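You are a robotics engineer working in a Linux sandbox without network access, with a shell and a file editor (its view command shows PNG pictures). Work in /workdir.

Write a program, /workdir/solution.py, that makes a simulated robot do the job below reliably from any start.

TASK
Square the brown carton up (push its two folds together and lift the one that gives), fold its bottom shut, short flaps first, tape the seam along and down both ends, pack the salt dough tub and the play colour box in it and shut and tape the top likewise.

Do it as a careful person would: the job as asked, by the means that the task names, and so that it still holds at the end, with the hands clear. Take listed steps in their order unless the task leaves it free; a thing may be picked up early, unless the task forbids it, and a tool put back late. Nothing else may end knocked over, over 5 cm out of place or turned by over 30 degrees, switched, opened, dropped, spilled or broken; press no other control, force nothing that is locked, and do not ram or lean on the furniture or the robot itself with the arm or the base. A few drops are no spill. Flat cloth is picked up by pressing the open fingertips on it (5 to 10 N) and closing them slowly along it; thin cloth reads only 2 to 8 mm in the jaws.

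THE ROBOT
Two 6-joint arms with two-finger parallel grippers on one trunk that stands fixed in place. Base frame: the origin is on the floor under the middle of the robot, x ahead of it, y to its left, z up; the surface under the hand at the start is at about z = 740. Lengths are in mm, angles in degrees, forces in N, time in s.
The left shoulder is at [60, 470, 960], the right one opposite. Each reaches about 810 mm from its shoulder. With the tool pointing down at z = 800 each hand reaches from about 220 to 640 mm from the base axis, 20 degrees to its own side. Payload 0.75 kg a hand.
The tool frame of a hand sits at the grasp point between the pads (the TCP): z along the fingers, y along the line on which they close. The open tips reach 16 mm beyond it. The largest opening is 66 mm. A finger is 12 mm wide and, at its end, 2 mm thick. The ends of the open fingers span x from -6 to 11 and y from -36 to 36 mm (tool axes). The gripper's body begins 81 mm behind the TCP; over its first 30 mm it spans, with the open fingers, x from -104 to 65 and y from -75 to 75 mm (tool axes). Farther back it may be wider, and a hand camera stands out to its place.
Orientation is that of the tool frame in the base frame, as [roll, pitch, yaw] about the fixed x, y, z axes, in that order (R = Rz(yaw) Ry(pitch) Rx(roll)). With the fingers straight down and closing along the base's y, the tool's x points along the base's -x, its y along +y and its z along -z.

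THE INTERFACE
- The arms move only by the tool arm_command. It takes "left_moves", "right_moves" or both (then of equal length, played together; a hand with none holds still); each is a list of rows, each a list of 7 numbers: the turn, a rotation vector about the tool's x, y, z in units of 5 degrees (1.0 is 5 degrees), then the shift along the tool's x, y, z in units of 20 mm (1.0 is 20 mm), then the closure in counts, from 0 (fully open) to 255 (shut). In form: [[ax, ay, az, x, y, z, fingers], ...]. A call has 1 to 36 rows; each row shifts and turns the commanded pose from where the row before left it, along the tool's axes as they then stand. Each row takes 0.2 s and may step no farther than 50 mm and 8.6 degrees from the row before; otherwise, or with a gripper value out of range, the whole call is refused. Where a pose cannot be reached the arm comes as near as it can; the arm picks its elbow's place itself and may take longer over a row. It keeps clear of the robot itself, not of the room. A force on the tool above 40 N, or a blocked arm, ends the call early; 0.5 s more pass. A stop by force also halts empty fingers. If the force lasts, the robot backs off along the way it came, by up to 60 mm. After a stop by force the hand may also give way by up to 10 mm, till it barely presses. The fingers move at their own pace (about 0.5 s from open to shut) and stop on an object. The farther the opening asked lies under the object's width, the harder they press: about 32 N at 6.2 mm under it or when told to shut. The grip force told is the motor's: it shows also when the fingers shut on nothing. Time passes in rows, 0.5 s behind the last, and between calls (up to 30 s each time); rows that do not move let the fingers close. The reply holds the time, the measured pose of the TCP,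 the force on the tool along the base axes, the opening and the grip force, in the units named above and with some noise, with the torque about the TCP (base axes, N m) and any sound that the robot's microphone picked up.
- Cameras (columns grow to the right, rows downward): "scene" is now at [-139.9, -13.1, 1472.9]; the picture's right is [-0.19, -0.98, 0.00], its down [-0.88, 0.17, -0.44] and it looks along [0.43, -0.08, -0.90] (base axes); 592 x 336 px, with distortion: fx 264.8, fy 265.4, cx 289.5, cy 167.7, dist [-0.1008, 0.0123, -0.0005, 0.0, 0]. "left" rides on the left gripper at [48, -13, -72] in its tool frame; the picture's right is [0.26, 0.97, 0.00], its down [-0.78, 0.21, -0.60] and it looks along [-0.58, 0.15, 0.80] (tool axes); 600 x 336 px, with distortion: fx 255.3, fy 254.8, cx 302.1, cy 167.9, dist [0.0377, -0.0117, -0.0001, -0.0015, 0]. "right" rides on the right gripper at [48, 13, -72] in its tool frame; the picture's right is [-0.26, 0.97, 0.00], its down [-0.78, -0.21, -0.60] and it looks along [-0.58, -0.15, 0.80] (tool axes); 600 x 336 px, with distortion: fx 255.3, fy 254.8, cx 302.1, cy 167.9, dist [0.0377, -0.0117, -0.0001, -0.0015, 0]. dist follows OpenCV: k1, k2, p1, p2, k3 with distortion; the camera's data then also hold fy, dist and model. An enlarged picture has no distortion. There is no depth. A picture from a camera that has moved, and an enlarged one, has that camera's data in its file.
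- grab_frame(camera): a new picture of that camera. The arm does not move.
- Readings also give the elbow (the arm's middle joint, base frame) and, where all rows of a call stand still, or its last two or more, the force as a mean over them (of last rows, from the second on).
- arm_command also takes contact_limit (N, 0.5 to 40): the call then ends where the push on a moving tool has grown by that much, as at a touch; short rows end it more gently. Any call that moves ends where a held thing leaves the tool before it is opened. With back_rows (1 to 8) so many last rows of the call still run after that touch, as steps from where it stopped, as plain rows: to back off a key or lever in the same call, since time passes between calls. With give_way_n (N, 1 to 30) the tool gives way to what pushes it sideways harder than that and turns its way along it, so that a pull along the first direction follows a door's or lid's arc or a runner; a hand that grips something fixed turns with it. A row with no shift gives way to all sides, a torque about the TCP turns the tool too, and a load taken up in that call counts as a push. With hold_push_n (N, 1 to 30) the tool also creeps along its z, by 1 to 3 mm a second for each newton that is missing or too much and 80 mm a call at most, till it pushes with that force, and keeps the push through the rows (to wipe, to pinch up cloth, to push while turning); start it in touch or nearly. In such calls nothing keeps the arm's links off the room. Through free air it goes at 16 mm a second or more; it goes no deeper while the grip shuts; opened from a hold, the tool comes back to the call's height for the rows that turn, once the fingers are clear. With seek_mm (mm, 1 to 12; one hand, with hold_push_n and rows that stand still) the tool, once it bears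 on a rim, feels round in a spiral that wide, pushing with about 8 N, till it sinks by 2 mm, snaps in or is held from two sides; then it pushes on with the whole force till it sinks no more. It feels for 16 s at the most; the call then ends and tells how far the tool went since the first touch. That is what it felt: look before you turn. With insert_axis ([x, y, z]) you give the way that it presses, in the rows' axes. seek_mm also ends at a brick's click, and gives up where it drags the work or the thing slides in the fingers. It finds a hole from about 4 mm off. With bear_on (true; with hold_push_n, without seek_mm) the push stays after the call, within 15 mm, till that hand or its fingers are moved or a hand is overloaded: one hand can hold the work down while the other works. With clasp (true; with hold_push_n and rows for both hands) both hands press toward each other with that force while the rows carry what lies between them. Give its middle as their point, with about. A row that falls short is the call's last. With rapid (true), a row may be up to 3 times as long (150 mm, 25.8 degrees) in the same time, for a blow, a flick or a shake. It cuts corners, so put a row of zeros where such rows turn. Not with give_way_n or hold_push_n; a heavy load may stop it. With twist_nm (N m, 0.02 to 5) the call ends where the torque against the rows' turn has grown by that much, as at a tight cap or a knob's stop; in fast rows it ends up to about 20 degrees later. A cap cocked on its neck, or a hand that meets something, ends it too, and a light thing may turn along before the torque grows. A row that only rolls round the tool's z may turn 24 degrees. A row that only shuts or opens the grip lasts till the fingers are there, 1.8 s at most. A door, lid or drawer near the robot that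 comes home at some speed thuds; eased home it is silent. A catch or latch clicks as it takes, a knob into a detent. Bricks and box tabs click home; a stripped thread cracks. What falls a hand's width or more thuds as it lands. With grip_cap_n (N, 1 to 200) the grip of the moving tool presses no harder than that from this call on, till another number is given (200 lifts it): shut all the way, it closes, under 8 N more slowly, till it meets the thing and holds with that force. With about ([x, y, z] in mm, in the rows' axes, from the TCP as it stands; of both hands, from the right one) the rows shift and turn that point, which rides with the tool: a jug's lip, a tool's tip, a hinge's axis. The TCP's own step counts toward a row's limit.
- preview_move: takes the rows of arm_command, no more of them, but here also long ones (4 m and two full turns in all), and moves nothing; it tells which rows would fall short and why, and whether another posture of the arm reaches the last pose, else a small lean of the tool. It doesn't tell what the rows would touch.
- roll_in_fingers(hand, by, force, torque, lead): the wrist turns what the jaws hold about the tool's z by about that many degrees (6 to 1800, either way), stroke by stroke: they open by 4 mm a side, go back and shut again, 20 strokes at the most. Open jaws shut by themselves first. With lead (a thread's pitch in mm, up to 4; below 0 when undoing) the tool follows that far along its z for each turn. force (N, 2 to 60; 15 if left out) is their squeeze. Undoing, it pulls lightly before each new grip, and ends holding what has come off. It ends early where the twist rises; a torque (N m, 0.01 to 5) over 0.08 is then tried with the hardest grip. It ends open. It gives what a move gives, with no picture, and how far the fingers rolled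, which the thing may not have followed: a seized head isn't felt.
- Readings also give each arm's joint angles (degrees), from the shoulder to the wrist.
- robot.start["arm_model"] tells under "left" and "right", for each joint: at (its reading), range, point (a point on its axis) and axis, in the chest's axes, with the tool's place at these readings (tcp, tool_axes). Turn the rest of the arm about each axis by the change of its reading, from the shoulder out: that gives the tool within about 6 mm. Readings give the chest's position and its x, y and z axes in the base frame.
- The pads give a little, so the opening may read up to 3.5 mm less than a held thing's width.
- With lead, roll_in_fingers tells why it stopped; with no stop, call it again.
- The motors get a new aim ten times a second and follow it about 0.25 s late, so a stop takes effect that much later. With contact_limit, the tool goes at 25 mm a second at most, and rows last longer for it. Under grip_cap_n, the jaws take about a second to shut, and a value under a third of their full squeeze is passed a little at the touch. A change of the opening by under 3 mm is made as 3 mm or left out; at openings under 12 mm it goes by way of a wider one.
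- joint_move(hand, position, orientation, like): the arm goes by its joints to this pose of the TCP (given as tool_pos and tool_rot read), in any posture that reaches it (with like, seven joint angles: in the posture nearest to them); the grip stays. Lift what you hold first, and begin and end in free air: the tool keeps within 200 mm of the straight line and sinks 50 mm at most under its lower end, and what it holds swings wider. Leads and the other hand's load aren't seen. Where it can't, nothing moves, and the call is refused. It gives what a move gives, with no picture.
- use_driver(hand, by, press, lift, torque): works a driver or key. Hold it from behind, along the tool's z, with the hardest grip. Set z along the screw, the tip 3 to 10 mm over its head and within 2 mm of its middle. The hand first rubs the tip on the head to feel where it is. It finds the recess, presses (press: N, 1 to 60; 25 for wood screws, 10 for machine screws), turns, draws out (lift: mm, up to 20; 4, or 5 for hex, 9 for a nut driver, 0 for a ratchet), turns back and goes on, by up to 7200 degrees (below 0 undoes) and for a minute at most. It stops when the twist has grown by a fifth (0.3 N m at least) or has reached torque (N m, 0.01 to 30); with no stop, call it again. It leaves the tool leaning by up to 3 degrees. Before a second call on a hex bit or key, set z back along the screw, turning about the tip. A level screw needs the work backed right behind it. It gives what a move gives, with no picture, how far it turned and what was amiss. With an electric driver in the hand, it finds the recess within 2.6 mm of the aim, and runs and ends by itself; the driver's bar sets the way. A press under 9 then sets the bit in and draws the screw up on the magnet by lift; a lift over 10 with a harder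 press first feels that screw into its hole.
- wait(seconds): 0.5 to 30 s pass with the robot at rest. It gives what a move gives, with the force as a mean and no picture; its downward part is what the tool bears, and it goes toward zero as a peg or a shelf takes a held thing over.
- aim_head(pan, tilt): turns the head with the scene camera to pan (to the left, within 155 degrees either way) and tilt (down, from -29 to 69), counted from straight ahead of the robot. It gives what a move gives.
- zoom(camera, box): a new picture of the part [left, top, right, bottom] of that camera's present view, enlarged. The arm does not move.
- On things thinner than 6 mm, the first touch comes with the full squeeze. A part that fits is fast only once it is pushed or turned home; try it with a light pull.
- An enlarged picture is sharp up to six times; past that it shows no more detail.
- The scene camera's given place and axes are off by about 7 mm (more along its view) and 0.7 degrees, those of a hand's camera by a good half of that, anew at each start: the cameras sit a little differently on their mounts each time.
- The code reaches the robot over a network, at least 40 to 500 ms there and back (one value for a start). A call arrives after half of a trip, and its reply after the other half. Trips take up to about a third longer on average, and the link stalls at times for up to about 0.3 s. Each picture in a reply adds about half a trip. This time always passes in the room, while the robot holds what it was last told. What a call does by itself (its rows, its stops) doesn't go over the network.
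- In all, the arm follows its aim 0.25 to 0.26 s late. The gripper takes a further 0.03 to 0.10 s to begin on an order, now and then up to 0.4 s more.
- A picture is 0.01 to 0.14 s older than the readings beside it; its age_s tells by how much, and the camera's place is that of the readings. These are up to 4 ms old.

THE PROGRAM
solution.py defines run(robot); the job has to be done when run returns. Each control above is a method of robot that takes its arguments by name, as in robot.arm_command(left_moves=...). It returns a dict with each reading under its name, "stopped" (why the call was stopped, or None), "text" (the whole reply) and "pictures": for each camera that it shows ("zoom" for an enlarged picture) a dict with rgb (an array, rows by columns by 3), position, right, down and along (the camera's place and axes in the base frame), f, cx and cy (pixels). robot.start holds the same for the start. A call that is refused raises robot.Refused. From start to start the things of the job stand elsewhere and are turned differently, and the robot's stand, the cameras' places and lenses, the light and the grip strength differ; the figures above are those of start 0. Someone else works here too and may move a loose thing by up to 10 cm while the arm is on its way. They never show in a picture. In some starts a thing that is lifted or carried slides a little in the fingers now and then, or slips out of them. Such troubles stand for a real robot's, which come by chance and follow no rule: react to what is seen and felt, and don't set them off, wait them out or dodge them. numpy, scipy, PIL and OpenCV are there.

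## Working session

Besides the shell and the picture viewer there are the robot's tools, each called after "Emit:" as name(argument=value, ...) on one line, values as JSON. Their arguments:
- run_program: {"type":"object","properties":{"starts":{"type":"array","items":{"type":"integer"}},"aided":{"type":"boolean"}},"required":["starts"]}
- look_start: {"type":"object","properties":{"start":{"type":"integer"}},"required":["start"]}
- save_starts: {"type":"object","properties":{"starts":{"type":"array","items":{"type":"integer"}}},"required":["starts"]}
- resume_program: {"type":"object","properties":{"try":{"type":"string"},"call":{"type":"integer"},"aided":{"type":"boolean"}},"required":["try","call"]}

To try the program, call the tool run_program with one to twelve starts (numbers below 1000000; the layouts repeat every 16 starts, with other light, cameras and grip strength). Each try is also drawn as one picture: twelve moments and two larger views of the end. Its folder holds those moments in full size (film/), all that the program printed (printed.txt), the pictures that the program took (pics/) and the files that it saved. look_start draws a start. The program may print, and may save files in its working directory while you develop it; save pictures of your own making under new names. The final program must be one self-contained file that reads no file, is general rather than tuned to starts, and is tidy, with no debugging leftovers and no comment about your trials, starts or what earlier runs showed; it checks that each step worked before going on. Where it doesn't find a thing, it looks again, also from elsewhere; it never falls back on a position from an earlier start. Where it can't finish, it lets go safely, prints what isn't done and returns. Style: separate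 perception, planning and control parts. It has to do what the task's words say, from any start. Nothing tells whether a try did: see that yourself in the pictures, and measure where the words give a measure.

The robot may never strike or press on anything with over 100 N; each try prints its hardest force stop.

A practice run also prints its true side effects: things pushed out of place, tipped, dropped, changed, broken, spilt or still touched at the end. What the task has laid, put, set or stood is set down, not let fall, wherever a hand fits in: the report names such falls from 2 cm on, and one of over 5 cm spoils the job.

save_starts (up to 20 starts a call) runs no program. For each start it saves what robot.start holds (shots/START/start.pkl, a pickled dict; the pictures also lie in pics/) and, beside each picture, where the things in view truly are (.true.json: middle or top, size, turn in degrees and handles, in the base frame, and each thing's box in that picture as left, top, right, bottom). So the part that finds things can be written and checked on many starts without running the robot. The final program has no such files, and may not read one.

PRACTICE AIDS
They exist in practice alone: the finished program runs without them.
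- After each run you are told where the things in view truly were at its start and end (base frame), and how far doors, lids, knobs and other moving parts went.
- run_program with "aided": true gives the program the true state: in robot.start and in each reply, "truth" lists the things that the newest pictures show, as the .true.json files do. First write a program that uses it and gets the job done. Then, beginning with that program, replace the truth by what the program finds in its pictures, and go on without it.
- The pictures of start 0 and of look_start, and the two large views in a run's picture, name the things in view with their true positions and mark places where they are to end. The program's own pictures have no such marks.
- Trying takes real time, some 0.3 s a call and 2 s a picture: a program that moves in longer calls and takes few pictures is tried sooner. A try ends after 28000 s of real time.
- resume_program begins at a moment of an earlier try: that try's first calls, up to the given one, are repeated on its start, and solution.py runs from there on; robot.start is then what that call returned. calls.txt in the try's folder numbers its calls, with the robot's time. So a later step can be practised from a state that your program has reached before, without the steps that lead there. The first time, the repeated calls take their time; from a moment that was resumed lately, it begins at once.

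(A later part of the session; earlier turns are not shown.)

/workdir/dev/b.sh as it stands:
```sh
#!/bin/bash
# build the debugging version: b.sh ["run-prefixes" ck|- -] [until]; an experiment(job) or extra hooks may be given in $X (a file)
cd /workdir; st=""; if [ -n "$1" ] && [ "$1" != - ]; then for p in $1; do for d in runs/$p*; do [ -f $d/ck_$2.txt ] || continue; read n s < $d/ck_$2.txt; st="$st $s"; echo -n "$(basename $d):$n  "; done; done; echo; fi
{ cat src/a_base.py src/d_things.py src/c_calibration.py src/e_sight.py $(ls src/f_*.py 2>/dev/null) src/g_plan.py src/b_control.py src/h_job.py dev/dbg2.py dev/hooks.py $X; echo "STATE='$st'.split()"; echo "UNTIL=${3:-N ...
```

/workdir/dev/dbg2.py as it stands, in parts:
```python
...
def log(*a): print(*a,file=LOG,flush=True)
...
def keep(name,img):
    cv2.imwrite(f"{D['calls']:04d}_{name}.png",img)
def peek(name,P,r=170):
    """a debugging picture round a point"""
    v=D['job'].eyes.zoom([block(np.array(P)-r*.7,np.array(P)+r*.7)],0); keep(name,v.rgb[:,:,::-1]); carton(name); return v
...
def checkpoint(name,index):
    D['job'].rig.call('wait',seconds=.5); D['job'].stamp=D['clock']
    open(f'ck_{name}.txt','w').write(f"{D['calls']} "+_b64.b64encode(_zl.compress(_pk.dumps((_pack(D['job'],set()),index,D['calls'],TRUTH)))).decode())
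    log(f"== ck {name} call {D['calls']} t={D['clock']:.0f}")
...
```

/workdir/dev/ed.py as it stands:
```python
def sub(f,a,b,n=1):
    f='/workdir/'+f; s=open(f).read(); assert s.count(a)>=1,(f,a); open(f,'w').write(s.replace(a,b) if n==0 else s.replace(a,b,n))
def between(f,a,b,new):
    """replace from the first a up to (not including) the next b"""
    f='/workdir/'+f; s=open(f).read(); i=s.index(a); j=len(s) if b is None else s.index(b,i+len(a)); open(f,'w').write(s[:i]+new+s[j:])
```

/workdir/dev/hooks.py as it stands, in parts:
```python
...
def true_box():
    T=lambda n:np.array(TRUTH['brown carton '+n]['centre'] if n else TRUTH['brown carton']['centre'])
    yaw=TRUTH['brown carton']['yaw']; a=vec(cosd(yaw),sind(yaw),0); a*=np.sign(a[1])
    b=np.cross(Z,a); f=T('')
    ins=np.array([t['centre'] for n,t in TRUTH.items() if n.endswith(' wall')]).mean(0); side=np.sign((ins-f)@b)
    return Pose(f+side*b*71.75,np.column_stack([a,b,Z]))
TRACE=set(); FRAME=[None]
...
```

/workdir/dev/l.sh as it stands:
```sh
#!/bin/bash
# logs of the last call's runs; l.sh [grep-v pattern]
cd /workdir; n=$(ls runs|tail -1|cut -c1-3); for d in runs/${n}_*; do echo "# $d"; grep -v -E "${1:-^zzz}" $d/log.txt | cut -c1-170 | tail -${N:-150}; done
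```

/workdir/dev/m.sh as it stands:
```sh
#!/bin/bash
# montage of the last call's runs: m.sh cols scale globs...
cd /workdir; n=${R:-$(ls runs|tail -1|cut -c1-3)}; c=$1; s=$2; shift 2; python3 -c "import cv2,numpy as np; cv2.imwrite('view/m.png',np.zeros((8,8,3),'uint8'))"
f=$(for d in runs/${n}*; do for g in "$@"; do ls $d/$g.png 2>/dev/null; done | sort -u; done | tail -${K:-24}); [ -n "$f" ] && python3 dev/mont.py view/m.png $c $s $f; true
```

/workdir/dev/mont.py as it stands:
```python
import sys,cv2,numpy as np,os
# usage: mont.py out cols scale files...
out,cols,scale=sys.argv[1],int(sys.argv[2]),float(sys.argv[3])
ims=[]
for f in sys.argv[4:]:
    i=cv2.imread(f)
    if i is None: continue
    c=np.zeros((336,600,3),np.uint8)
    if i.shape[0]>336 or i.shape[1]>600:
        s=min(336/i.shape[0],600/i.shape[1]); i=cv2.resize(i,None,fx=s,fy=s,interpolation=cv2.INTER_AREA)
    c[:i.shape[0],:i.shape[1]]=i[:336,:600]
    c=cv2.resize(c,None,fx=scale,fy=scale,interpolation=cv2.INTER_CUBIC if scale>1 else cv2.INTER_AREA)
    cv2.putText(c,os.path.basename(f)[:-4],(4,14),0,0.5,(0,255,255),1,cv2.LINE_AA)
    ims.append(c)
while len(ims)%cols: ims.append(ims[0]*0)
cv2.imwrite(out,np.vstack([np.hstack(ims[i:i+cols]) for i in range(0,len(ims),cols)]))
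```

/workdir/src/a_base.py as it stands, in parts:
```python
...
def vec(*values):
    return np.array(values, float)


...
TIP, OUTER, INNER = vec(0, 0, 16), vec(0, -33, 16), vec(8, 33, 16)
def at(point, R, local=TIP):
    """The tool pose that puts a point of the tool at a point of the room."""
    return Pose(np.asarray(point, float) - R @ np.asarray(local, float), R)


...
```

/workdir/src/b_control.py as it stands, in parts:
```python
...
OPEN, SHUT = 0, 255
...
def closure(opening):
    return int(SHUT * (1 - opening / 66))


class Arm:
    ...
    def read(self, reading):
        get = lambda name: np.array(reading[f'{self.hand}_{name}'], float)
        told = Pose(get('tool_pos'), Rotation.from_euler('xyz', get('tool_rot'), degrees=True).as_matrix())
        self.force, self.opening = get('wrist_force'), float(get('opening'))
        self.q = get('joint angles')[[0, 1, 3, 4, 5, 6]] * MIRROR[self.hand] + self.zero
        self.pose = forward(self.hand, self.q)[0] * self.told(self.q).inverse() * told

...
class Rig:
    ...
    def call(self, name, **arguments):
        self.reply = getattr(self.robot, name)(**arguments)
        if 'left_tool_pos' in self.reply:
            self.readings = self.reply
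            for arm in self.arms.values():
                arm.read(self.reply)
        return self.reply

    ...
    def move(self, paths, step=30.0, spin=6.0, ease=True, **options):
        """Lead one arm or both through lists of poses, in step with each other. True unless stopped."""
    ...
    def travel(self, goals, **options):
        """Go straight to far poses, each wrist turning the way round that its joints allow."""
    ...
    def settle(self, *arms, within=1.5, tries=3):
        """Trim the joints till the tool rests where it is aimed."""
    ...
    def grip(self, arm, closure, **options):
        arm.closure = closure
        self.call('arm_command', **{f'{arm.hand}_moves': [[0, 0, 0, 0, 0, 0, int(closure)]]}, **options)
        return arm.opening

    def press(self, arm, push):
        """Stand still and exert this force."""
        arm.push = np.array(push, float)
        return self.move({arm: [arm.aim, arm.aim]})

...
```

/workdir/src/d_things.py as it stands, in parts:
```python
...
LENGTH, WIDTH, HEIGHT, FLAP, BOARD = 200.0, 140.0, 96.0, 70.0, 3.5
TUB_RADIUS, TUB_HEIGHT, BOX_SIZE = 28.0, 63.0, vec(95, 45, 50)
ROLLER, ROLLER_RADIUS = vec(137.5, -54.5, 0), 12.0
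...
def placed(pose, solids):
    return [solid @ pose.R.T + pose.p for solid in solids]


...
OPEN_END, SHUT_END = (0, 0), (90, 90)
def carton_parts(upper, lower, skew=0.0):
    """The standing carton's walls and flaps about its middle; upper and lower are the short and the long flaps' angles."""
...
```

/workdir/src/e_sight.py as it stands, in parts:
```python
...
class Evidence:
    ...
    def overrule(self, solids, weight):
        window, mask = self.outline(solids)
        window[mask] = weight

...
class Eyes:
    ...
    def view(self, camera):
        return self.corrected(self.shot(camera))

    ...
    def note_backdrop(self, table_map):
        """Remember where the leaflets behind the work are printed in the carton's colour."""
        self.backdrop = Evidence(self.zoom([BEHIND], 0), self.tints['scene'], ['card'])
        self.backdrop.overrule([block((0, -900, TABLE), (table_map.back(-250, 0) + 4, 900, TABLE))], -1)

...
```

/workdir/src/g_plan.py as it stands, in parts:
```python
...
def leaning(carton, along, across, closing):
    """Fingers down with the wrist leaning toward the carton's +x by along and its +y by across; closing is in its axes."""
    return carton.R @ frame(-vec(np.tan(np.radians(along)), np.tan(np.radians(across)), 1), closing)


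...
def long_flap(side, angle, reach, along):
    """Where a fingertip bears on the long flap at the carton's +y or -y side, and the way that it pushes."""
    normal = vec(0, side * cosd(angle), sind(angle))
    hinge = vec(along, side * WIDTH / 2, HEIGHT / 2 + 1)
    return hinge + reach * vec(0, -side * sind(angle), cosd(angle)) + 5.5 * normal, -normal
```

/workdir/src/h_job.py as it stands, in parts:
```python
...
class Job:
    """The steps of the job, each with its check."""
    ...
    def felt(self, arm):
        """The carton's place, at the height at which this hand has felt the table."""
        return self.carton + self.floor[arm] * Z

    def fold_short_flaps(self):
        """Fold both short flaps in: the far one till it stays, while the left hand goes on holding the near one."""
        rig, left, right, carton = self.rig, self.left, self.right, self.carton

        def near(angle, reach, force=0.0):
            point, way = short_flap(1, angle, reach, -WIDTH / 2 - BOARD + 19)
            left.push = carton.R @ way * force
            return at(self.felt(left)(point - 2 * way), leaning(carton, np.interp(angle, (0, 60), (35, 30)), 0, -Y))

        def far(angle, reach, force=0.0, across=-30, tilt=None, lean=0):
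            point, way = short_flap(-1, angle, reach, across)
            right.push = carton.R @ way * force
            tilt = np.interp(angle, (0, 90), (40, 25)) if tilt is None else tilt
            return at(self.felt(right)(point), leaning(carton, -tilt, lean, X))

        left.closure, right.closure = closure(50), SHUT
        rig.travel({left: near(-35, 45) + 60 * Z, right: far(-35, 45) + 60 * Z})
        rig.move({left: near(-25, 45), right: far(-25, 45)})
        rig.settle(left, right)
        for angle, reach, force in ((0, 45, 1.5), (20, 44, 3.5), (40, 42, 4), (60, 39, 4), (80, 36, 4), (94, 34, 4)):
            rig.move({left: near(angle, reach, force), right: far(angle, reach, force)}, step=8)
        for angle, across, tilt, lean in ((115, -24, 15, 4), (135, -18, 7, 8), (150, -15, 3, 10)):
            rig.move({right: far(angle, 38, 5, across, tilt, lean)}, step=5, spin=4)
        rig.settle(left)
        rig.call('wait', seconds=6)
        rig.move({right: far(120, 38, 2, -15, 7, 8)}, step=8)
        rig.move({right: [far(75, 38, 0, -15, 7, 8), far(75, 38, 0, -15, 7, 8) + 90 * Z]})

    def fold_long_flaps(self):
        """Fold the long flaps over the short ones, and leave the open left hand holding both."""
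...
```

Emit:
resume_program(try="087_start0", call=198, aided=true)

```text
start 0: the program ran to its end; ended at 413 s after 48 calls; force stops 0; side effects: parcel left bottom is still touched; parcel front bottom is still touched; picture: runs/090_start0/film.png
truly, at the start (base frame, mm): brown carton middle [472.0, -96.0, 742.0], turned -92.0 degrees; salt dough tub middle [300.0, 72.0, 771.0], turned 142.0 degrees; brown carton inside top [430.0, -95.0, 813.0], turned -92.0 degrees; play colour box middle [466.0, 128.0, 765.0], turned -179.0 degrees; brown carton back bottom flap middle [384.0, -233.0, 751.0], turned to 0.0 degrees (shut 90.0, open 0.0); brown carton front bottom flap middle [388.0, -93.0, 742.0], turned to 0.0 degrees (shut 90.0, open 0.0); brown carton left bottom flap middle [393.0, -63.0, 748.0], turned to 0.0 degrees (shut 90.0, open 0.0); brown carton back wall middle [468.0, -236.0, 751.0], turned to 178.0 degrees (shut 90.0, open 0.0); brown carton left wall middle [473.0, -66.0, 748.0], turned to 2.0 degrees (shut 90.0, open 0.0); noodle die middle [328.0, 350.0, 747.0], turned 90.0 degrees; pin cap middle [423.0, 350.0, 749.0], turned 90.0 degrees; brown carton back top flap middle [551.0, -238.0, 751.0], turned to 0.0 degrees (shut 90.0, open 0.0); brown carton left top flap middle [552.0, -68.0, 748.0], turned to 0.0 degrees (shut 90.0, open 0.0); brown carton front top flap middle [555.0, -98.0, 742.0], turned to 0.0 degrees (shut 90.0, open 0.0); press piston middle [528.0, 345.0, 777.0], turned 90.0 degrees; red tape gun middle [436.0, -430.0, 769.0], turned 5.0 degrees
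truly, at the end (base frame, mm): brown carton middle [273.0, -181.0, 858.0], turned -46.0 degrees; salt dough tub middle [353.0, 254.0, 771.0], turned 163.0 degrees; brown carton inside top [324.0, -131.0, 901.0], turned -46.0 degrees; play colour box middle [467.0, 242.0, 765.0], turned 136.0 degrees; brown carton left bottom flap middle [278.0, -86.0, 894.0], turned to 104.2 degrees (shut 90.0, open 0.0); brown carton back bottom flap middle [378.0, -85.0, 943.0], turned to 1.5 degrees (shut 90.0, open 0.0); brown carton left wall middle [255.0, -60.0, 858.0], turned to 88.0 degrees (shut 90.0, open 0.0); brown carton back wall middle [379.0, -84.0, 859.0], turned to 92.0 degrees (shut 90.0, open 0.0); brown carton front bottom flap middle [298.0, -157.0, 906.0], turned to 90.9 degrees (shut 90.0, open 0.0); brown carton right bottom flap middle [373.0, -179.0, 900.0], turned to 94.9 degrees (shut 90.0, open 0.0); brown carton left top flap middle [255.0, -60.0, 779.0], turned to 0.0 degrees (shut 90.0, open 0.0); brown carton back top flap middle [380.0, -83.0, 775.0], turned to -1.9 degrees (shut 90.0, open 0.0); brown carton right wall middle [397.0, -205.0, 859.0], turned to 88.0 degrees (shut 90.0, open 0.0); brown carton front top flap middle [278.0, -177.0, 775.0], turned to 9.0 degrees (shut 90.0, open 0.0); brown carton right top flap middle [398.0, -205.0, 779.0], turned to -0.0 degrees (shut 90.0, open 0.0); red tape gun middle [436.0, -430.0, 769.0], turned 5.0 degrees
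truly, parts that move: brown carton back bottom flap turns from 90 (shut) to 0 (open) degrees: 0 at the start, -0.8 to 13.5 on the way, 1.5 at the end; brown carton front bottom flap turns from 90 (shut) to 0 (open) degrees: 0 at the start, -0.7 to 90.9 on the way, 90.9 at the end; brown carton left bottom flap turns from 90 (shut) to 0 (open) degrees: 0 at the start, 0 to 105.5 on the way, 104.2 at the end; brown carton back wall turns from 90 (shut) to 0 (open) degrees: 178 at the start, 89.2 to 178 on the way, 92 at the end; brown carton left wall turns from 90 (shut) to 0 (open) degrees: 2 at the start, 2 to 90.8 on the way, 88 at the end; brown carton back top flap turns from 90 (shut) to 0 (open) degrees: 0 at the start, -1.9 to 6.5 on the way, -1.9 at the end; brown carton left top flap turns from 90 (shut) to 0 (open) degrees: 0 at the start, 0 to 0 on the way, 0 at the end; brown carton front top flap turns from 90 (shut) to 0 (open) degrees: 0 at the start, 0 to 9 on the way, 9 at the end
```

```bash
cd /workdir && N=70 dev/l.sh "changed by as"
```

```text
# runs/090_start0
199 :1361 L[130 -56 140] e[-1 -1 0] F[8 -3 -2] R[-130 -30 144] e[-1 0 5] F[6 15 -3] [355 -120 859 136] lw=87
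200 :1362 L[125 -54 84] e[0 0 -2] F[-1 1 4] R[-125 -30 85] e[-2 0 1] F[-2 -3 3] [355 -120 859 136] lw=87
201 :1363 L[126 -54 83] e[1 0 -2] F[-8 5 -1] R[-124 -29 85] e[0 1 1] F[5 13 -3] [355 -120 859 136] lw=87
202 :1363 L[125 -55 87] e[0 -1 1] F[-1 1 -4] [355 -120 859 136] lw=87
203 :1365 L[107 -55 97] e[0 -1 5] F[10 -3 -1] R[-103 -29 92] e[2 1 2] F[-8 -14 0] [352 -118 859 136] lw=87
204 :1365 L[93 -53 96] e[1 2 4] F[14 -3 0] R[-93 -29 91] e[-4 1 2] F[-10 -13 2] [352 -118 859 136] lbf=17 lw=87 rbf=13
205 :1365 L[79 -51 87] e[1 3 3] F[14 -2 0] R[-85 -28 84] e[-9 2 3] F[-11 -11 2] [352 -118 859 136] lbf=35 lw=87 rbf=25
206 :1365 L[70 -51 79] e[0 4 7] F[11 -1 3] R[-72 -29 74] e[-3 1 5] F[-7 -12 4] [352 -118 859 136] lbf=48 lw=87 rbf=47
207 :1365 L[65 -51 69] e[-1 3 9] F[4 0 7] R[-64 -30 63] e[1 0 7] F[-5 -11 5] [353 -117 859 136] lbf=63 lw=87 rbf=66
208 :1365 L[63 -53 61] e[-3 2 9] F[-2 2 10] R[-62 -30 56] e[4 0 9] F[0 -4 6] [353 -117 859 136] lbf=77 lw=87 rbf=76
209 :1367 R[-62 -25 39] e[2 -1 6] F[-1 -12 3] [353 -119 859 135] lbf=81 lw=88 rbf=103
210 :1367 R[-67 -19 26] e[3 -1 5] F[1 -11 2] [352 -123 859 134] lbf=82 lw=90 rbf=124
211 :1367 R[-76 -16 19] e[2 -1 5] F[2 -12 0] [352 -123 859 134] lbf=83 lw=90 rbf=141
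212 :1368 L[66 -54 51] e[0 0 0] F[0 2 6] [352 -123 859 134] lbf=93 lw=90 rbf=142
214 :1370 R[-64 -15 37] e[1 0 7] F[2 9 0] [352 -123 859 133] lbf=96 lw=90 rbf=108
215 :1371 R[-64 -13 152] e[1 2 3] F[0 1 -4] [351 -123 859 133] lbf=98 lw=90 rbf=85
   T a ([299.0, -172.0, 859.0], -47.0, 90) bbf=-1 btf=1 fbf=-1 lbf=98 lw=90 rbf=85
50.8
218 :1388 R[34 101 161] e[2 1 1] F[-1 -8 3] [351 -122 859 132] lbf=100 lw=91 rbf=85
219 :1389 R[35 97 105] e[3 2 3] F[-1 -1 5] [351 -122 859 132] lbf=100 lw=91 rbf=85
220 :1390 R[33 96 100] e[1 1 -2] F[1 1 3] [351 -122 859 132] lbf=100 lw=91 rbf=85
221 :1390 R[31 94 101] e[-1 -1 -1] F[1 1 -4] [351 -122 859 132] lbf=100 lw=91 rbf=85
222 :1390 R[32 94 103] e[0 -1 1] F[1 -8 0] [351 -122 859 132] lbf=101 lw=91 rbf=85
223 :1395 R[30 75 106] e[-2 -1 -1] F[0 9 -2] L[68 -57 47] e[3 -2 -4] F[0 0 6] [353 -117 859 134] lbf=102 lw=88 rbf=85
224 :1395 R[30 61 107] e[-2 1 0] F[-1 10 1] L[68 -59 47] e[3 -4 -5] F[0 -3 5] [354 -114 860 135] fbf=10 lbf=103 lw=87 rbf=85 tilt91
225 :1395 R[28 47 103] e[-4 1 2] F[-3 3 9] L[68 -63 46] e[2 -9 -5] F[2 -4 4] [358 -110 859 136] btf=6 fbf=20 lbf=103 lw=87 rbf=85
226 :1395 R[30 37 93] e[-2 1 2] F[-1 3 8] L[68 -63 46] e[2 -9 -5] F[0 -2 6] [358 -110 859 136] btf=6 fbf=36 lbf=102 lw=87 rbf=85
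227 :1395 R[30 27 84] e[-2 -1 4] F[-1 0 10] L[68 -63 46] e[2 -8 -6] F[-1 -2 6] [358 -111 859 136] btf=6 fbf=52 lbf=104 lw=87 rbf=85
228 :1395 R[30 22 76] e[-2 -3 9] F[-2 5 13] L[68 -63 45] e[2 -9 -6] F[-7 1 8] [358 -110 859 136] btf=6 fbf=62 lbf=104 lw=87 rbf=86
229 :1395 R[30 21 56] e[-2 -3 1] F[-1 -4 9] L[68 -59 45] e[3 -4 -6] F[0 1 4] [355 -115 859 135] btf=3 fbf=88 ftf=4 lbf=105 lw=88 rbf=90
230 :1396 R[30 22 54] e[-2 -2 -1] F[0 -2 13] [354 -116 859 135] btf=3 fbf=90 ftf=4 lbf=105 lw=89 rbf=90
232 :1400 L[70 -49 99] e[4 1 2] F[0 0 -5] [353 -116 859 135] fbf=90 ftf=4 lbf=90 lw=88 rbf=90
233 :1402 L[67 -41 100] e[1 1 1] F[11 -6 -2] [353 -116 859 135] fbf=90 ftf=4 lbf=90 lw=88 rbf=90
234 :1402 L[67 -35 99] e[1 -5 2] F[11 -9 0] [353 -116 859 135] bbf=8 fbf=90 ftf=4 lbf=90 lw=88 rbf=90
235 :1402 L[65 -33 96] e[-1 -13 3] F[10 -11 3] [353 -117 859 135] bbf=11 fbf=90 ftf=5 lbf=90 lw=88 rbf=90
236 :1402 L[61 -32 89] e[-5 -20 4] F[10 -11 6] [352 -117 859 135] bbf=14 fbf=90 ftf=5 lbf=90 lw=88 rbf=90
237 :1402 L[58 -33 82] e[-8 -27 6] F[3 -9 10] [352 -117 859 135] bbf=13 fbf=90 ftf=6 lbf=90 lw=88 rbf=90
238 :1402 L[56 -35 71] e[-10 -33 5] F[-2 -8 13] [352 -118 859 135] bbf=11 fbf=90 ftf=6 lbf=90 lw=88 rbf=90
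239 :1402 L[57 -39 54] e[-9 -39 -3] F[-2 -8 10] [351 -118 859 135] bbf=3 fbf=90 ftf=6 lbf=90 lw=88 rbf=90
240 :1403 L[58 -39 47] e[-8 -39 -10] F[-4 -8 12] [351 -118 859 135] fbf=91 ftf=7 lbf=99 lw=88 rbf=93
241 :1405 R[22 45 92] e[0 1 -3] F[1 -2 -5] [326 -131 858 134] fbf=90 ftf=9 lbf=103 lw=88 rbf=92
242 :1406 L[68 -12 43] e[2 -12 -14] F[-5 -1 16] [325 -130 858 135] fbf=91 ftf=9 lbf=104 lw=88 rbf=95
   T b ([273.0, -181.0, 858.0], -46.0, 90) bbf=2 btf=-2 fbf=91 ftf=9 lbf=104 lw=88 rbf=95
== ck 7 call 246 t=413
DONE 413.1
```

```bash
cd /workdir && cat > /tmp/x.py <<'E'
TRACE|={'ex'}
def ex(self):
        rig, left, right, carton = self.rig, self.left, self.right, self.carton
        def shut_finger(angle, reach, force=0.0):
            point, way = long_flap(1, angle, reach, 32)
            right.push = carton.R @ way * force
            return at(self.felt(right)(point), leaning(carton, -28, np.interp(angle, (0, 60), (15, 27)), Y))
        def outer_finger(angle, reach, force=0.0):
            point, way = long_flap(-1, angle, reach, 66)
            left.push = carton.R @ way * force
            return at(self.felt(left)(point), leaning(carton, 30, 0, -Y), INNER * (0, 1, 1))
        def ang(): log('    ',{''.join(w[0] for w in n.split()[2:]):t['now'] for n,t in sorted(TRUTH.items()) if 'now' in t and 'carton' in n},left.opening)
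        rig.grip(left, closure(36))
        rig.travel({right: shut_finger(-25, 58) + 60 * Z})
        rig.move({right: shut_finger(-20, 58)})
        rig.settle(right)
        holding = left.push
        TRACE.clear()
        for angle, reach, force in ((0, 58, 1), (15, 58, 3), (30, 56, 3.5), (45, 54, 4), (60, 51, 4), (75, 48, 5), (90, 46, 6)):
            goal = shut_finger(angle, reach, force)
            left.push = holding - right.push * (1, 1, 0)
            rig.move({right: goal, left: left.aim}, step=8)
        rig.press(right, -15 * Z)
        left.push = np.zeros(3)
        rig.grip(left, closure(50))
        left.closure = OPEN
        rig.move({left: [left.aim + 40 * Z, outer_finger(-10, 48)]}, step=12)
        checkpoint('m',6); TRACE.add('ex')
        for angle, reach, force in ((0, 58, 1), (15, 58, 3.5), (30, 58, 4), (30, 58, 7),(30,58,10),(30,58,13)):
            rig.move({left: outer_finger(angle, reach, force),right:right.aim}, step=8); ang()
            if force==7:
                peek('j',carton.p+60*Z,110); keep('l',self.eyes.view('left').rgb[:,:,::-1]); keep('r',self.eyes.view('right').rgb[:,:,::-1])
            if TRUTH['brown carton back bottom flap']['now']>25: break
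Job.ex=ex
def experiment(job):
    job.floor={job.left:2.5,job.right:0.5}
    job.carton=true_box()+vec(-5,-2,0); FRAME[0]=job.carton
    job.fold_short_flaps(); job.ex()
E
X=/tmp/x.py dev/b.sh 087_start0 6
```

```text
087_start0:198  
```

Emit:
resume_program(try="087_start0", call=198, aided=true)

```text
start 0: the program ran to its end; ended at 402 s after 43 calls; force stops 0; side effects: parcel back bottom is still touched; parcel front bottom is still touched; picture: runs/091_start0/film.png
truly, at the start (base frame, mm): brown carton middle [472.0, -96.0, 742.0], turned -92.0 degrees; salt dough tub middle [300.0, 72.0, 771.0], turned 142.0 degrees; brown carton inside top [430.0, -95.0, 813.0], turned -92.0 degrees; play colour box middle [466.0, 128.0, 765.0], turned -179.0 degrees; brown carton back bottom flap middle [384.0, -233.0, 751.0], turned to 0.0 degrees (shut 90.0, open 0.0); brown carton front bottom flap middle [388.0, -93.0, 742.0], turned to 0.0 degrees (shut 90.0, open 0.0); brown carton left bottom flap middle [393.0, -63.0, 748.0], turned to 0.0 degrees (shut 90.0, open 0.0); brown carton back wall middle [468.0, -236.0, 751.0], turned to 178.0 degrees (shut 90.0, open 0.0); brown carton left wall middle [473.0, -66.0, 748.0], turned to 2.0 degrees (shut 90.0, open 0.0); noodle die middle [328.0, 350.0, 747.0], turned 90.0 degrees; pin cap middle [423.0, 350.0, 749.0], turned 90.0 degrees; brown carton back top flap middle [551.0, -238.0, 751.0], turned to 0.0 degrees (shut 90.0, open 0.0); brown carton left top flap middle [552.0, -68.0, 748.0], turned to 0.0 degrees (shut 90.0, open 0.0); brown carton front top flap middle [555.0, -98.0, 742.0], turned to 0.0 degrees (shut 90.0, open 0.0); press piston middle [528.0, 345.0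, 777.0], turned 90.0 degrees; red tape gun middle [436.0, -430.0, 769.0], turned 5.0 degrees
truly, at the end (base frame, mm): brown carton middle [302.0, -170.0, 858.0], turned -43.0 degrees; salt dough tub middle [353.0, 254.0, 771.0], turned 163.0 degrees; brown carton inside top [351.0, -117.0, 901.0], turned -43.0 degrees; play colour box middle [467.0, 242.0, 765.0], turned 136.0 degrees; brown carton front bottom flap middle [327.0, -144.0, 907.0], turned to 90.4 degrees (shut 90.0, open 0.0); brown carton left bottom flap middle [303.0, -75.0, 903.0], turned to 90.0 degrees (shut 90.0, open 0.0); brown carton back bottom flap middle [390.0, -81.0, 937.0], turned to 32.2 degrees (shut 90.0, open 0.0); brown carton right bottom flap middle [402.0, -163.0, 903.0], turned to 90.2 degrees (shut 90.0, open 0.0); brown carton left wall middle [278.0, -49.0, 859.0], turned to 88.2 degrees (shut 90.0, open 0.0); brown carton back wall middle [403.0, -67.0, 859.0], turned to 91.8 degrees (shut 90.0, open 0.0); brown carton right wall middle [428.0, -188.0, 859.0], turned to 88.2 degrees (shut 90.0, open 0.0); brown carton front top flap middle [306.0, -167.0, 775.0], turned to 7.0 degrees (shut 90.0, open 0.0); brown carton left top flap middle [278.0, -49.0, 779.0], turned to 0.0 degrees (shut 90.0, open 0.0); brown carton back top flap middle [404.0, -67.0, 775.0], turned to -0.8 degrees (shut 90.0, open 0.0); brown carton right top flap middle [428.0, -188.0, 779.0], turned to -0.0 degrees (shut 90.0, open 0.0); red tape gun middle [436.0, -430.0, 769.0], turned 5.0 degrees
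truly, parts that move: brown carton back bottom flap turns from 90 (shut) to 0 (open) degrees: 0 at the start, -1.2 to 32.2 on the way, 32.2 at the end; brown carton front bottom flap turns from 90 (shut) to 0 (open) degrees: 0 at the start, -1 to 90.4 on the way, 90.4 at the end; brown carton left bottom flap turns from 90 (shut) to 0 (open) degrees: 0 at the start, 0 to 95.8 on the way, 90 at the end; brown carton back wall turns from 90 (shut) to 0 (open) degrees: 178 at the start, 88.2 to 178 on the way, 91.8 at the end; brown carton left wall turns from 90 (shut) to 0 (open) degrees: 2 at the start, 2 to 91.8 on the way, 88.2 at the end; brown carton back top flap turns from 90 (shut) to 0 (open) degrees: 0 at the start, -0.8 to 4.3 on the way, -0.8 at the end; brown carton left top flap turns from 90 (shut) to 0 (open) degrees: 0 at the start, 0 to 0 on the way, 0 at the end; brown carton front top flap turns from 90 (shut) to 0 (open) degrees: 0 at the start, 0 to 7 on the way, 7 at the end
```

```bash
cd /workdir && N=70 dev/l.sh "changed by as"; dev/m.sh 2 1 '*_j' '*_l' '*_r'
```

```text
# runs/091_start0
218 :1556 R[34 101 161] e[2 1 1] F[-1 -7 2] [353 -124 859 132] lbf=91 lw=92 rbf=85
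219 :1557 R[34 97 103] e[2 2 1] F[0 -1 5] [353 -124 859 132] lbf=91 lw=92 rbf=85
220 :1558 R[30 96 100] e[-2 1 -2] F[1 -2 3] [353 -124 859 132] lbf=91 lw=92 rbf=85
221 :1558 R[32 95 102] e[0 0 0] F[0 8 -2] [353 -124 859 132] lbf=91 lw=92 rbf=85
== ck m call 232 t=392
233 :1572 L[68 -40 116] e[2 2 6] F[11 -5 -3] R[32 22 54] e[0 -2 -1] F[-2 -2 14] [354 -117 859 136] fbf=90 ftf=4 lbf=90 lw=88 rbf=90
     {'bbf': 0.8, 'btf': 0.3, 'bw': 91.7, 'fbf': 90.3, 'ftf': 3.9, 'lbf': 90.0, 'ltf': 0.0, 'lw': 88.3, 'rbf': 90.2, 'rtf': -0.0, 'rw': 88.3} 65.9
234 :1572 L[66 -31 112] e[0 -4 3] F[12 -8 0] R[32 22 54] e[0 -2 -1] F[-2 -1 14] [354 -117 859 136] bbf=10 fbf=90 ftf=4 lbf=90 lw=88 rbf=90
     {'bbf': 9.5, 'btf': 0.3, 'bw': 91.7, 'fbf': 90.3, 'ftf': 4.0, 'lbf': 90.0, 'ltf': 0.0, 'lw': 88.3, 'rbf': 90.2, 'rtf': -0.0, 'rw': 88.3} 65.9
235 :1572 L[64 -24 108] e[-2 -11 4] F[12 -11 3] R[32 22 54] e[0 -2 -1] F[-2 1 15] [353 -117 859 136] bbf=16 fbf=90 ftf=4 lbf=90 lw=88 rbf=90
     {'bbf': 16.2, 'btf': -0.2, 'bw': 91.8, 'fbf': 90.3, 'ftf': 4.4, 'lbf': 90.0, 'ltf': 0.0, 'lw': 88.2, 'rbf': 90.2, 'rtf': -0.0, 'rw': 88.2} 65.9
236 :1572 L[64 -21 108] e[-2 -8 3] F[9 -11 1] R[32 23 54] e[0 -1 -1] F[-2 1 16] [353 -118 859 136] bbf=19 fbf=90 ftf=5 lbf=90 lw=88 rbf=90
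     {'bbf': 18.6, 'btf': -0.5, 'bw': 91.8, 'fbf': 90.3, 'ftf': 4.6, 'lbf': 90.0, 'ltf': 0.0, 'lw': 88.2, 'rbf': 90.2, 'rtf': -0.0, 'rw': 88.2} 65.9
   T j ([303.0, -170.0, 859.0], -44.0, 90) bbf=19 fbf=90 ftf=5 lbf=90 lw=88 rbf=90
240 :1572 L[65 -15 106] e[-1 -3 1] F[-4 -7 4] R[32 23 54] e[0 -1 -1] F[-2 1 16] [353 -118 859 136] bbf=24 fbf=90 ftf=5 lbf=90 lw=88 rbf=90
     {'bbf': 24.4, 'btf': -0.8, 'bw': 91.8, 'fbf': 90.4, 'ftf': 4.9, 'lbf': 90.0, 'ltf': 0.0, 'lw': 88.2, 'rbf': 90.2, 'rtf': -0.0, 'rw': 88.2} 65.9
241 :1572 L[69 -6 102] e[3 7 -2] F[0 -8 1] R[33 24 54] e[1 0 -1] F[-3 1 16] [352 -118 858 137] bbf=32 fbf=90 ftf=7 lbf=90 lw=88 rbf=90
     {'bbf': 32.2, 'btf': -0.8, 'bw': 91.8, 'fbf': 90.4, 'ftf': 7.0, 'lbf': 90.0, 'ltf': 0.0, 'lw': 88.2, 'rbf': 90.2, 'rtf': -0.0, 'rw': 88.2} 65.9
DONE 401.5
```

View /workdir/view/m.png

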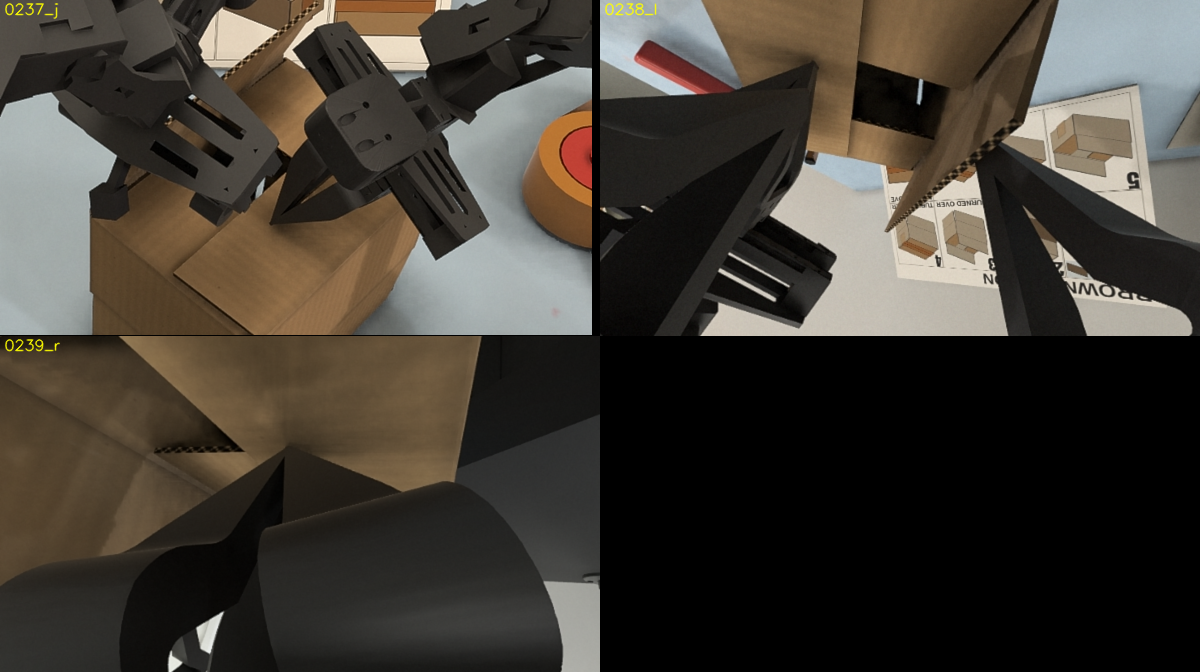

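```bash
cd /workdir && python3 - <<'E'
exec(open('/workdir/dev/ed.py').read())
sub('src/h_job.py','''        for angle, reach, force in ((0, 45, 1.5), (20, 44, 3.5), (40, 42, 4), (60, 39, 4), (80, 36, 4), (94, 34, 4)):
''','''        for angle, reach in ((0, 45), (20, 44), (40, 42), (60, 39), (80, 36), (93, 34)):
            force = SHORT_CREASE / reach * min(1, 0.2 + angle / 20)
''')
sub('src/h_job.py','''(150, -15, 3, 10)):
            rig.move({right: far(angle, 38, 5, across, tilt, lean)}, step=5, spin=4)
        rig.settle(left)
        rig.call('wait', seconds=6)
        rig.move({right: far(120, 38, 2, -15, 7, 8)}, step=8)
''','''(152, -15, 3, 10)):
            rig.move({right: far(angle, 38, SHORT_CREASE / 38, across, tilt, lean)}, step=5, spin=4)
        rig.call('wait', seconds=6)
        rig.move({left: near(93, 34, 4), right: far(120, 38, 2, -15, 7, 8)}, step=8)
''')
sub('src/h_job.py','''far(75, 38, 0, -15, 7, 8) + 90 * Z]})
''','''far(75, 38, 0, -15, 7, 8) + 90 * Z]})
        rig.settle(left)
''')
sub('src/h_job.py','''        for angle, reach, force in ((0, 58, 1), (15, 58, 3), (30, 56, 3.5), (45, 54, 4), (60, 51, 4), (75, 48, 5), (90, 46, 6)):
            goal = shut_finger(angle, reach, force)
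''','''        for angle, reach in ((0, 58), (15, 58), (30, 56), (45, 54), (60, 51), (75, 48), (90, 46)):
            goal = shut_finger(angle, reach, LONG_CREASE / reach * min(1, 0.15 + angle / 20))
''')
sub('src/h_job.py','''        rig.move({left: [left.aim + 40 * Z, outer_finger(-10, 48)]}, step=12)
        for angle, reach, force in ((0, 48, 1), (15, 46, 3.5), (30, 44, 4), (45, 41, 5), (60, 39, 5), (75, 37, 6), (90, 37, 8)):
            rig.move({left: outer_finger(angle, reach, force)}, step=8)
''','''        rig.move({left: [left.aim + 40 * Z, outer_finger(-10, 54)]}, step=12)
        for angle, reach in ((0, 54), (15, 53), (30, 51), (45, 48), (60, 44), (75, 40), (90, 37)):
            goal = outer_finger(angle, reach, LONG_CREASE / reach * min(1, 0.15 + angle / 20))
            right.push = -15 * Z - left.push * (1, 1, 0)
            rig.move({left: goal, right: right.aim}, step=8)
''')
sub('src/d_things.py','TUB_RADIUS, TUB_HEIGHT, BOX_SIZE','LONG_CREASE, SHORT_CREASE = 380.0, 260.0\nTUB_RADIUS, TUB_HEIGHT, BOX_SIZE')
E
cat > /tmp/x.py <<'E'
TRACE|={'fold_short_flaps','fold_long_flaps'}
def experiment(job):
    job.floor={job.left:2.5,job.right:0.5}
    job.eyes.note_backdrop(job.map); job.eyes.backdrop.overrule(placed(job.carton,carton_parts(OPEN_END,OPEN_END)),-1)
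    job.carton=job.eyes.carton(job.carton,OPEN_END,OPEN_END); FRAME[0]=job.carton
    job.fold_short_flaps()
    job.fold_long_flaps(); job.carton=job.eyes.carton(job.carton,SHUT_END,OPEN_END)
    checkpoint('7',7)
E
X=/tmp/x.py dev/b.sh 087_start0 6
```

```text
087_start0:198  
```

Emit:
resume_program(try="087_start0", call=198, aided=true)

```text
start 0: the program ran to its end; ended at 414 s after 49 calls; force stops 0; side effects: parcel back bottom is still touched; parcel front bottom is still touched; picture: runs/092_start0/film.png
truly, at the start (base frame, mm): brown carton middle [472.0, -96.0, 742.0], turned -92.0 degrees; salt dough tub middle [300.0, 72.0, 771.0], turned 142.0 degrees; brown carton inside top [430.0, -95.0, 813.0], turned -92.0 degrees; play colour box middle [466.0, 128.0, 765.0], turned -179.0 degrees; brown carton back bottom flap middle [384.0, -233.0, 751.0], turned to 0.0 degrees (shut 90.0, open 0.0); brown carton front bottom flap middle [388.0, -93.0, 742.0], turned to 0.0 degrees (shut 90.0, open 0.0); brown carton left bottom flap middle [393.0, -63.0, 748.0], turned to 0.0 degrees (shut 90.0, open 0.0); brown carton back wall middle [468.0, -236.0, 751.0], turned to 178.0 degrees (shut 90.0, open 0.0); brown carton left wall middle [473.0, -66.0, 748.0], turned to 2.0 degrees (shut 90.0, open 0.0); noodle die middle [328.0, 350.0, 747.0], turned 90.0 degrees; pin cap middle [423.0, 350.0, 749.0], turned 90.0 degrees; brown carton back top flap middle [551.0, -238.0, 751.0], turned to 0.0 degrees (shut 90.0, open 0.0); brown carton left top flap middle [552.0, -68.0, 748.0], turned to 0.0 degrees (shut 90.0, open 0.0); brown carton front top flap middle [555.0, -98.0, 742.0], turned to 0.0 degrees (shut 90.0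, open 0.0); press piston middle [528.0, 345.0, 777.0], turned 90.0 degrees; red tape gun middle [436.0, -430.0, 769.0], turned 5.0 degrees
truly, at the end (base frame, mm): brown carton middle [302.0, -172.0, 859.0], turned -44.0 degrees; salt dough tub middle [353.0, 254.0, 771.0], turned 163.0 degrees; brown carton inside top [352.0, -120.0, 901.0], turned -44.0 degrees; play colour box middle [467.0, 242.0, 765.0], turned 136.0 degrees; brown carton left bottom flap middle [305.0, -78.0, 903.0], turned to 90.0 degrees (shut 90.0, open 0.0); brown carton left wall middle [281.0, -52.0, 859.0], turned to 87.5 degrees (shut 90.0, open 0.0); brown carton front bottom flap middle [327.0, -146.0, 907.0], turned to 90.3 degrees (shut 90.0, open 0.0); brown carton back bottom flap middle [381.0, -98.0, 907.0], turned to 90.2 degrees (shut 90.0, open 0.0); brown carton back wall middle [406.0, -73.0, 859.0], turned to 92.5 degrees (shut 90.0, open 0.0); brown carton right bottom flap middle [403.0, -167.0, 903.0], turned to 90.6 degrees (shut 90.0, open 0.0); brown carton left top flap middle [281.0, -52.0, 779.0], turned to 0.0 degrees (shut 90.0, open 0.0); brown carton front top flap middle [303.0, -172.0, 775.0], turned to 1.5 degrees (shut 90.0, open 0.0); brown carton right wall middle [427.0, -193.0, 859.0], turned to 87.5 degrees (shut 90.0, open 0.0); brown carton right top flap middle [427.0, -193.0, 779.0], turned to -0.0 degrees (shut 90.0, open 0.0); red tape gun middle [436.0, -430.0, 769.0], turned 5.0 degrees; carton leaflet middle [723.0, -116.0, 873.0], turned -91.0 degrees
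truly, parts that move: brown carton back bottom flap turns from 90 (shut) to 0 (open) degrees: 0 at the start, 0 to 90.2 on the way, 90.2 at the end; brown carton front bottom flap turns from 90 (shut) to 0 (open) degrees: 0 at the start, 0 to 90.4 on the way, 90.3 at the end; brown carton left bottom flap turns from 90 (shut) to 0 (open) degrees: 0 at the start, 0 to 96.1 on the way, 90 at the end; brown carton back wall turns from 90 (shut) to 0 (open) degrees: 178 at the start, 89.2 to 178 on the way, 92.5 at the end; brown carton left wall turns from 90 (shut) to 0 (open) degrees: 2 at the start, 2 to 90.8 on the way, 87.5 at the end; brown carton back top flap turns from 90 (shut) to 0 (open) degrees: 0 at the start, -1.6 to 2 on the way, 1.2 at the end; brown carton left top flap turns from 90 (shut) to 0 (open) degrees: 0 at the start, 0 to 0 on the way, 0 at the end; brown carton front top flap turns from 90 (shut) to 0 (open) degrees: 0 at the start, 0 to 4.4 on the way, 1.5 at the end
```

```bash
cd /workdir && N=70 dev/l.sh "changed by as"; dev/m.sh 2 1 '*_carton'
```

```text
# runs/092_start0
   200 fit carton [ 350.5 -123.3  136.9    6.7] ('true', array([ 354.8, -120.4,  859. ,  136. ]))
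   T  ([305.0, -172.0, 859.0], -44.0, 90) bbf=1 ftf=1 lw=87
201 :1362 L[131 -55 140] e[-1 -1 -1] F[8 -3 -2] R[-131 -30 145] e[-1 0 5] F[6 15 -3] [355 -120 859 136] lw=87
202 :1363 L[125 -54 84] e[0 1 -1] F[-1 1 4] R[-125 -30 85] e[-2 0 1] F[-2 -4 3] [355 -120 859 136] lw=87
203 :1364 L[126 -55 83] e[1 0 -2] F[-9 5 0] R[-124 -30 85] e[0 0 0] F[-1 0 1] [355 -120 859 136] lw=87
204 :1364 L[125 -54 86] e[0 0 1] F[0 1 -5] [355 -120 859 136] lw=87
205 :1367 L[106 -55 97] e[-1 0 4] F[11 -3 0] R[-103 -29 92] e[2 1 1] F[-8 -14 0] [353 -118 859 136] lw=87
206 :1367 L[90 -55 95] e[-1 0 4] F[13 -3 0] R[-91 -29 90] e[-2 1 1] F[-11 -12 2] [353 -118 859 136] lbf=20 lw=87 rbf=16
207 :1367 L[78 -54 87] e[-1 1 3] F[12 -3 2] R[-80 -28 83] e[-3 2 2] F[-10 -13 2] [353 -118 859 136] lbf=37 lw=87 rbf=32
208 :1367 L[68 -53 78] e[-2 2 5] F[10 -1 3] R[-67 -29 71] e[1 1 2] F[-8 -12 4] [352 -119 859 136] lbf=51 lw=87 rbf=55
209 :1367 L[62 -53 66] e[-4 2 6] F[-2 1 9] R[-61 -29 59] e[4 1 3] F[-4 -10 4] [353 -118 859 136] lbf=68 lw=87 rbf=73
210 :1367 L[64 -54 53] e[-1 0 1] F[-5 1 7] R[-59 -29 51] e[7 1 3] F[1 -5 3] [352 -118 859 136] lbf=89 lw=87 rbf=84
211 :1369 R[-63 -24 37] e[1 0 4] F[-1 -11 4] [352 -121 859 135] lbf=91 lw=88 rbf=106
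212 :1369 R[-70 -17 24] e[0 1 3] F[0 -10 1] [352 -124 859 134] lbf=92 lw=90 rbf=130
213 :1369 R[-82 -15 16] e[-3 0 3] F[1 -12 1] [352 -125 859 133] lbf=92 lw=90 rbf=152
215 :1371 L[66 -56 49] e[0 -1 -3] F[3 -1 4] R[-64 -15 35] e[1 0 5] F[1 5 -1] [352 -125 859 133] lbf=96 lw=91 rbf=111
216 :1372 R[-63 -13 152] e[1 2 2] F[0 0 -4] [352 -125 859 133] lbf=96 lw=91 rbf=91
217 :1373 L[65 -55 56] e[0 -1 4] F[-1 -1 -2] [351 -125 859 133] lbf=85 lw=90 rbf=91
218 :1373 L[65 -53 53] e[-1 2 1] F[-6 1 5] [351 -126 859 133] lbf=89 lw=89 rbf=91
219 :1373 L[66 -53 53] e[0 1 1] F[6 -2 3] [350 -125 860 133] lbf=90 lw=89 rbf=91
221 :1390 R[34 100 160] e[2 0 0] F[-1 -8 1] [350 -125 859 133] lbf=90 lw=90 rbf=91
222 :1391 R[34 96 102] e[2 1 0] F[-2 -1 4] [350 -125 859 133] lbf=90 lw=90 rbf=91
223 :1392 R[33 96 102] e[1 1 0] F[2 4 0] [350 -125 859 133] lbf=90 lw=90 rbf=91
224 :1397 R[30 78 108] e[-2 2 1] F[-1 9 -2] L[66 -53 53] e[1 1 1] F[8 -4 3] [352 -120 859 135] lbf=90 lw=88 rbf=91
225 :1397 R[29 62 107] e[-3 2 0] F[-1 14 1] L[66 -53 53] e[1 1 1] F[1 -5 2] [353 -119 859 136] fbf=14 lbf=90 lw=87 rbf=91
226 :1397 R[28 48 102] e[-4 1 1] F[-1 4 6] L[66 -54 53] e[1 1 1] F[4 -7 2] [353 -119 859 137] fbf=29 lbf=90 lw=87 rbf=91
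227 :1397 R[28 34 91] e[-4 -2 0] F[-1 1 8] L[66 -54 53] e[1 1 1] F[4 -6 4] [353 -119 859 137] fbf=47 lbf=90 lw=87 rbf=91
228 :1397 R[28 27 81] e[-4 -2 1] F[-1 -1 9] L[67 -53 53] e[1 2 1] F[6 -4 3] [352 -120 859 137] fbf=61 lbf=90 lw=87 rbf=91
229 :1397 R[28 24 68] e[-4 -1 1] F[-2 -4 9] L[67 -52 53] e[1 3 1] F[4 -1 2] [351 -121 859 137] fbf=75 ftf=3 lbf=89 lw=87 rbf=91
230 :1397 R[28 24 54] e[-4 0 -1] F[-2 -4 9] L[67 -52 53] e[1 3 1] F[9 -2 2] [351 -122 859 136] fbf=90 ftf=4 lbf=90 lw=88 rbf=91
231 :1398 R[28 23 54] e[-4 -1 -1] F[-2 -2 13] [351 -122 859 136] fbf=90 ftf=3 lbf=90 lw=88 rbf=91
233 :1402 L[65 -50 107] e[-1 2 3] F[-2 0 -5] [350 -122 859 136] fbf=90 ftf=4 lbf=90 lw=88 rbf=91
234 :1406 L[68 -36 107] e[2 6 2] F[10 -6 -2] R[28 24 54] e[-4 0 -1] F[-2 -3 13] [350 -122 859 136] fbf=90 ftf=4 lbf=90 lw=88 rbf=91
235 :1406 L[69 -25 107] e[3 4 3] F[11 -10 0] R[28 25 54] e[-4 1 -1] F[-2 5 13] [350 -122 859 136] bbf=11 fbf=90 ftf=4 lbf=90 lw=88 rbf=91
236 :1406 L[66 -16 102] e[0 0 4] F[11 -11 3] R[28 25 54] e[-4 1 -1] F[-2 8 13] [350 -123 859 136] bbf=20 fbf=90 ftf=4 lbf=90 lw=87 rbf=91
237 :1406 L[66 -2 94] e[0 5 4] F[7 -9 6] R[28 25 54] e[-4 1 -1] F[-2 5 14] [350 -123 859 136] bbf=39 fbf=90 ftf=4 lbf=90 lw=87 rbf=91
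238 :1406 L[68 5 78] e[2 6 0] F[-3 -1 9] R[28 24 54] e[-4 0 -1] F[-1 2 14] [350 -122 859 136] bbf=60 fbf=90 ftf=4 lbf=90 lw=87 rbf=91
239 :1406 L[70 8 63] e[4 8 -4] F[-1 -1 7] R[29 23 54] e[-3 -1 -1] F[-2 -2 12] [351 -121 859 136] bbf=80 fbf=90 ftf=3 lbf=90 lw=87 rbf=91
240 :1406 L[70 9 56] e[4 9 -1] F[-4 3 14] R[29 24 54] e[-3 0 -1] F[-3 -5 14] [351 -121 859 136] bbf=89 fbf=90 ftf=3 lbf=90 lw=87 rbf=91
241 :1407 L[70 9 56] e[4 9 -1] F[-1 2 16] [351 -122 859 136] bbf=89 fbf=90 ftf=3 lbf=90 lw=87 rbf=91
242 :1409 R[21 48 93] e[-1 4 -2] F[2 0 -5] [350 -122 859 136] bbf=90 fbf=90 ftf=4 lbf=90 lw=87 rbf=91
243 :1410 L[70 7 56] e[4 7 -1] F[6 -1 17] [352 -120 859 136] bbf=90 fbf=90 lbf=90 lw=88 rbf=91
   246 fit carton [ 344.  -122.3  138.7    5.7] ('true', array([ 351.8, -120.4,  859. ,  136. ]))
   T  ([302.0, -172.0, 859.0], -44.0, 90) bbf=90 btf=1 fbf=90 ftf=2 lbf=90 lw=88 rbf=91
== ck 7 call 247 t=414
DONE 413.9
```

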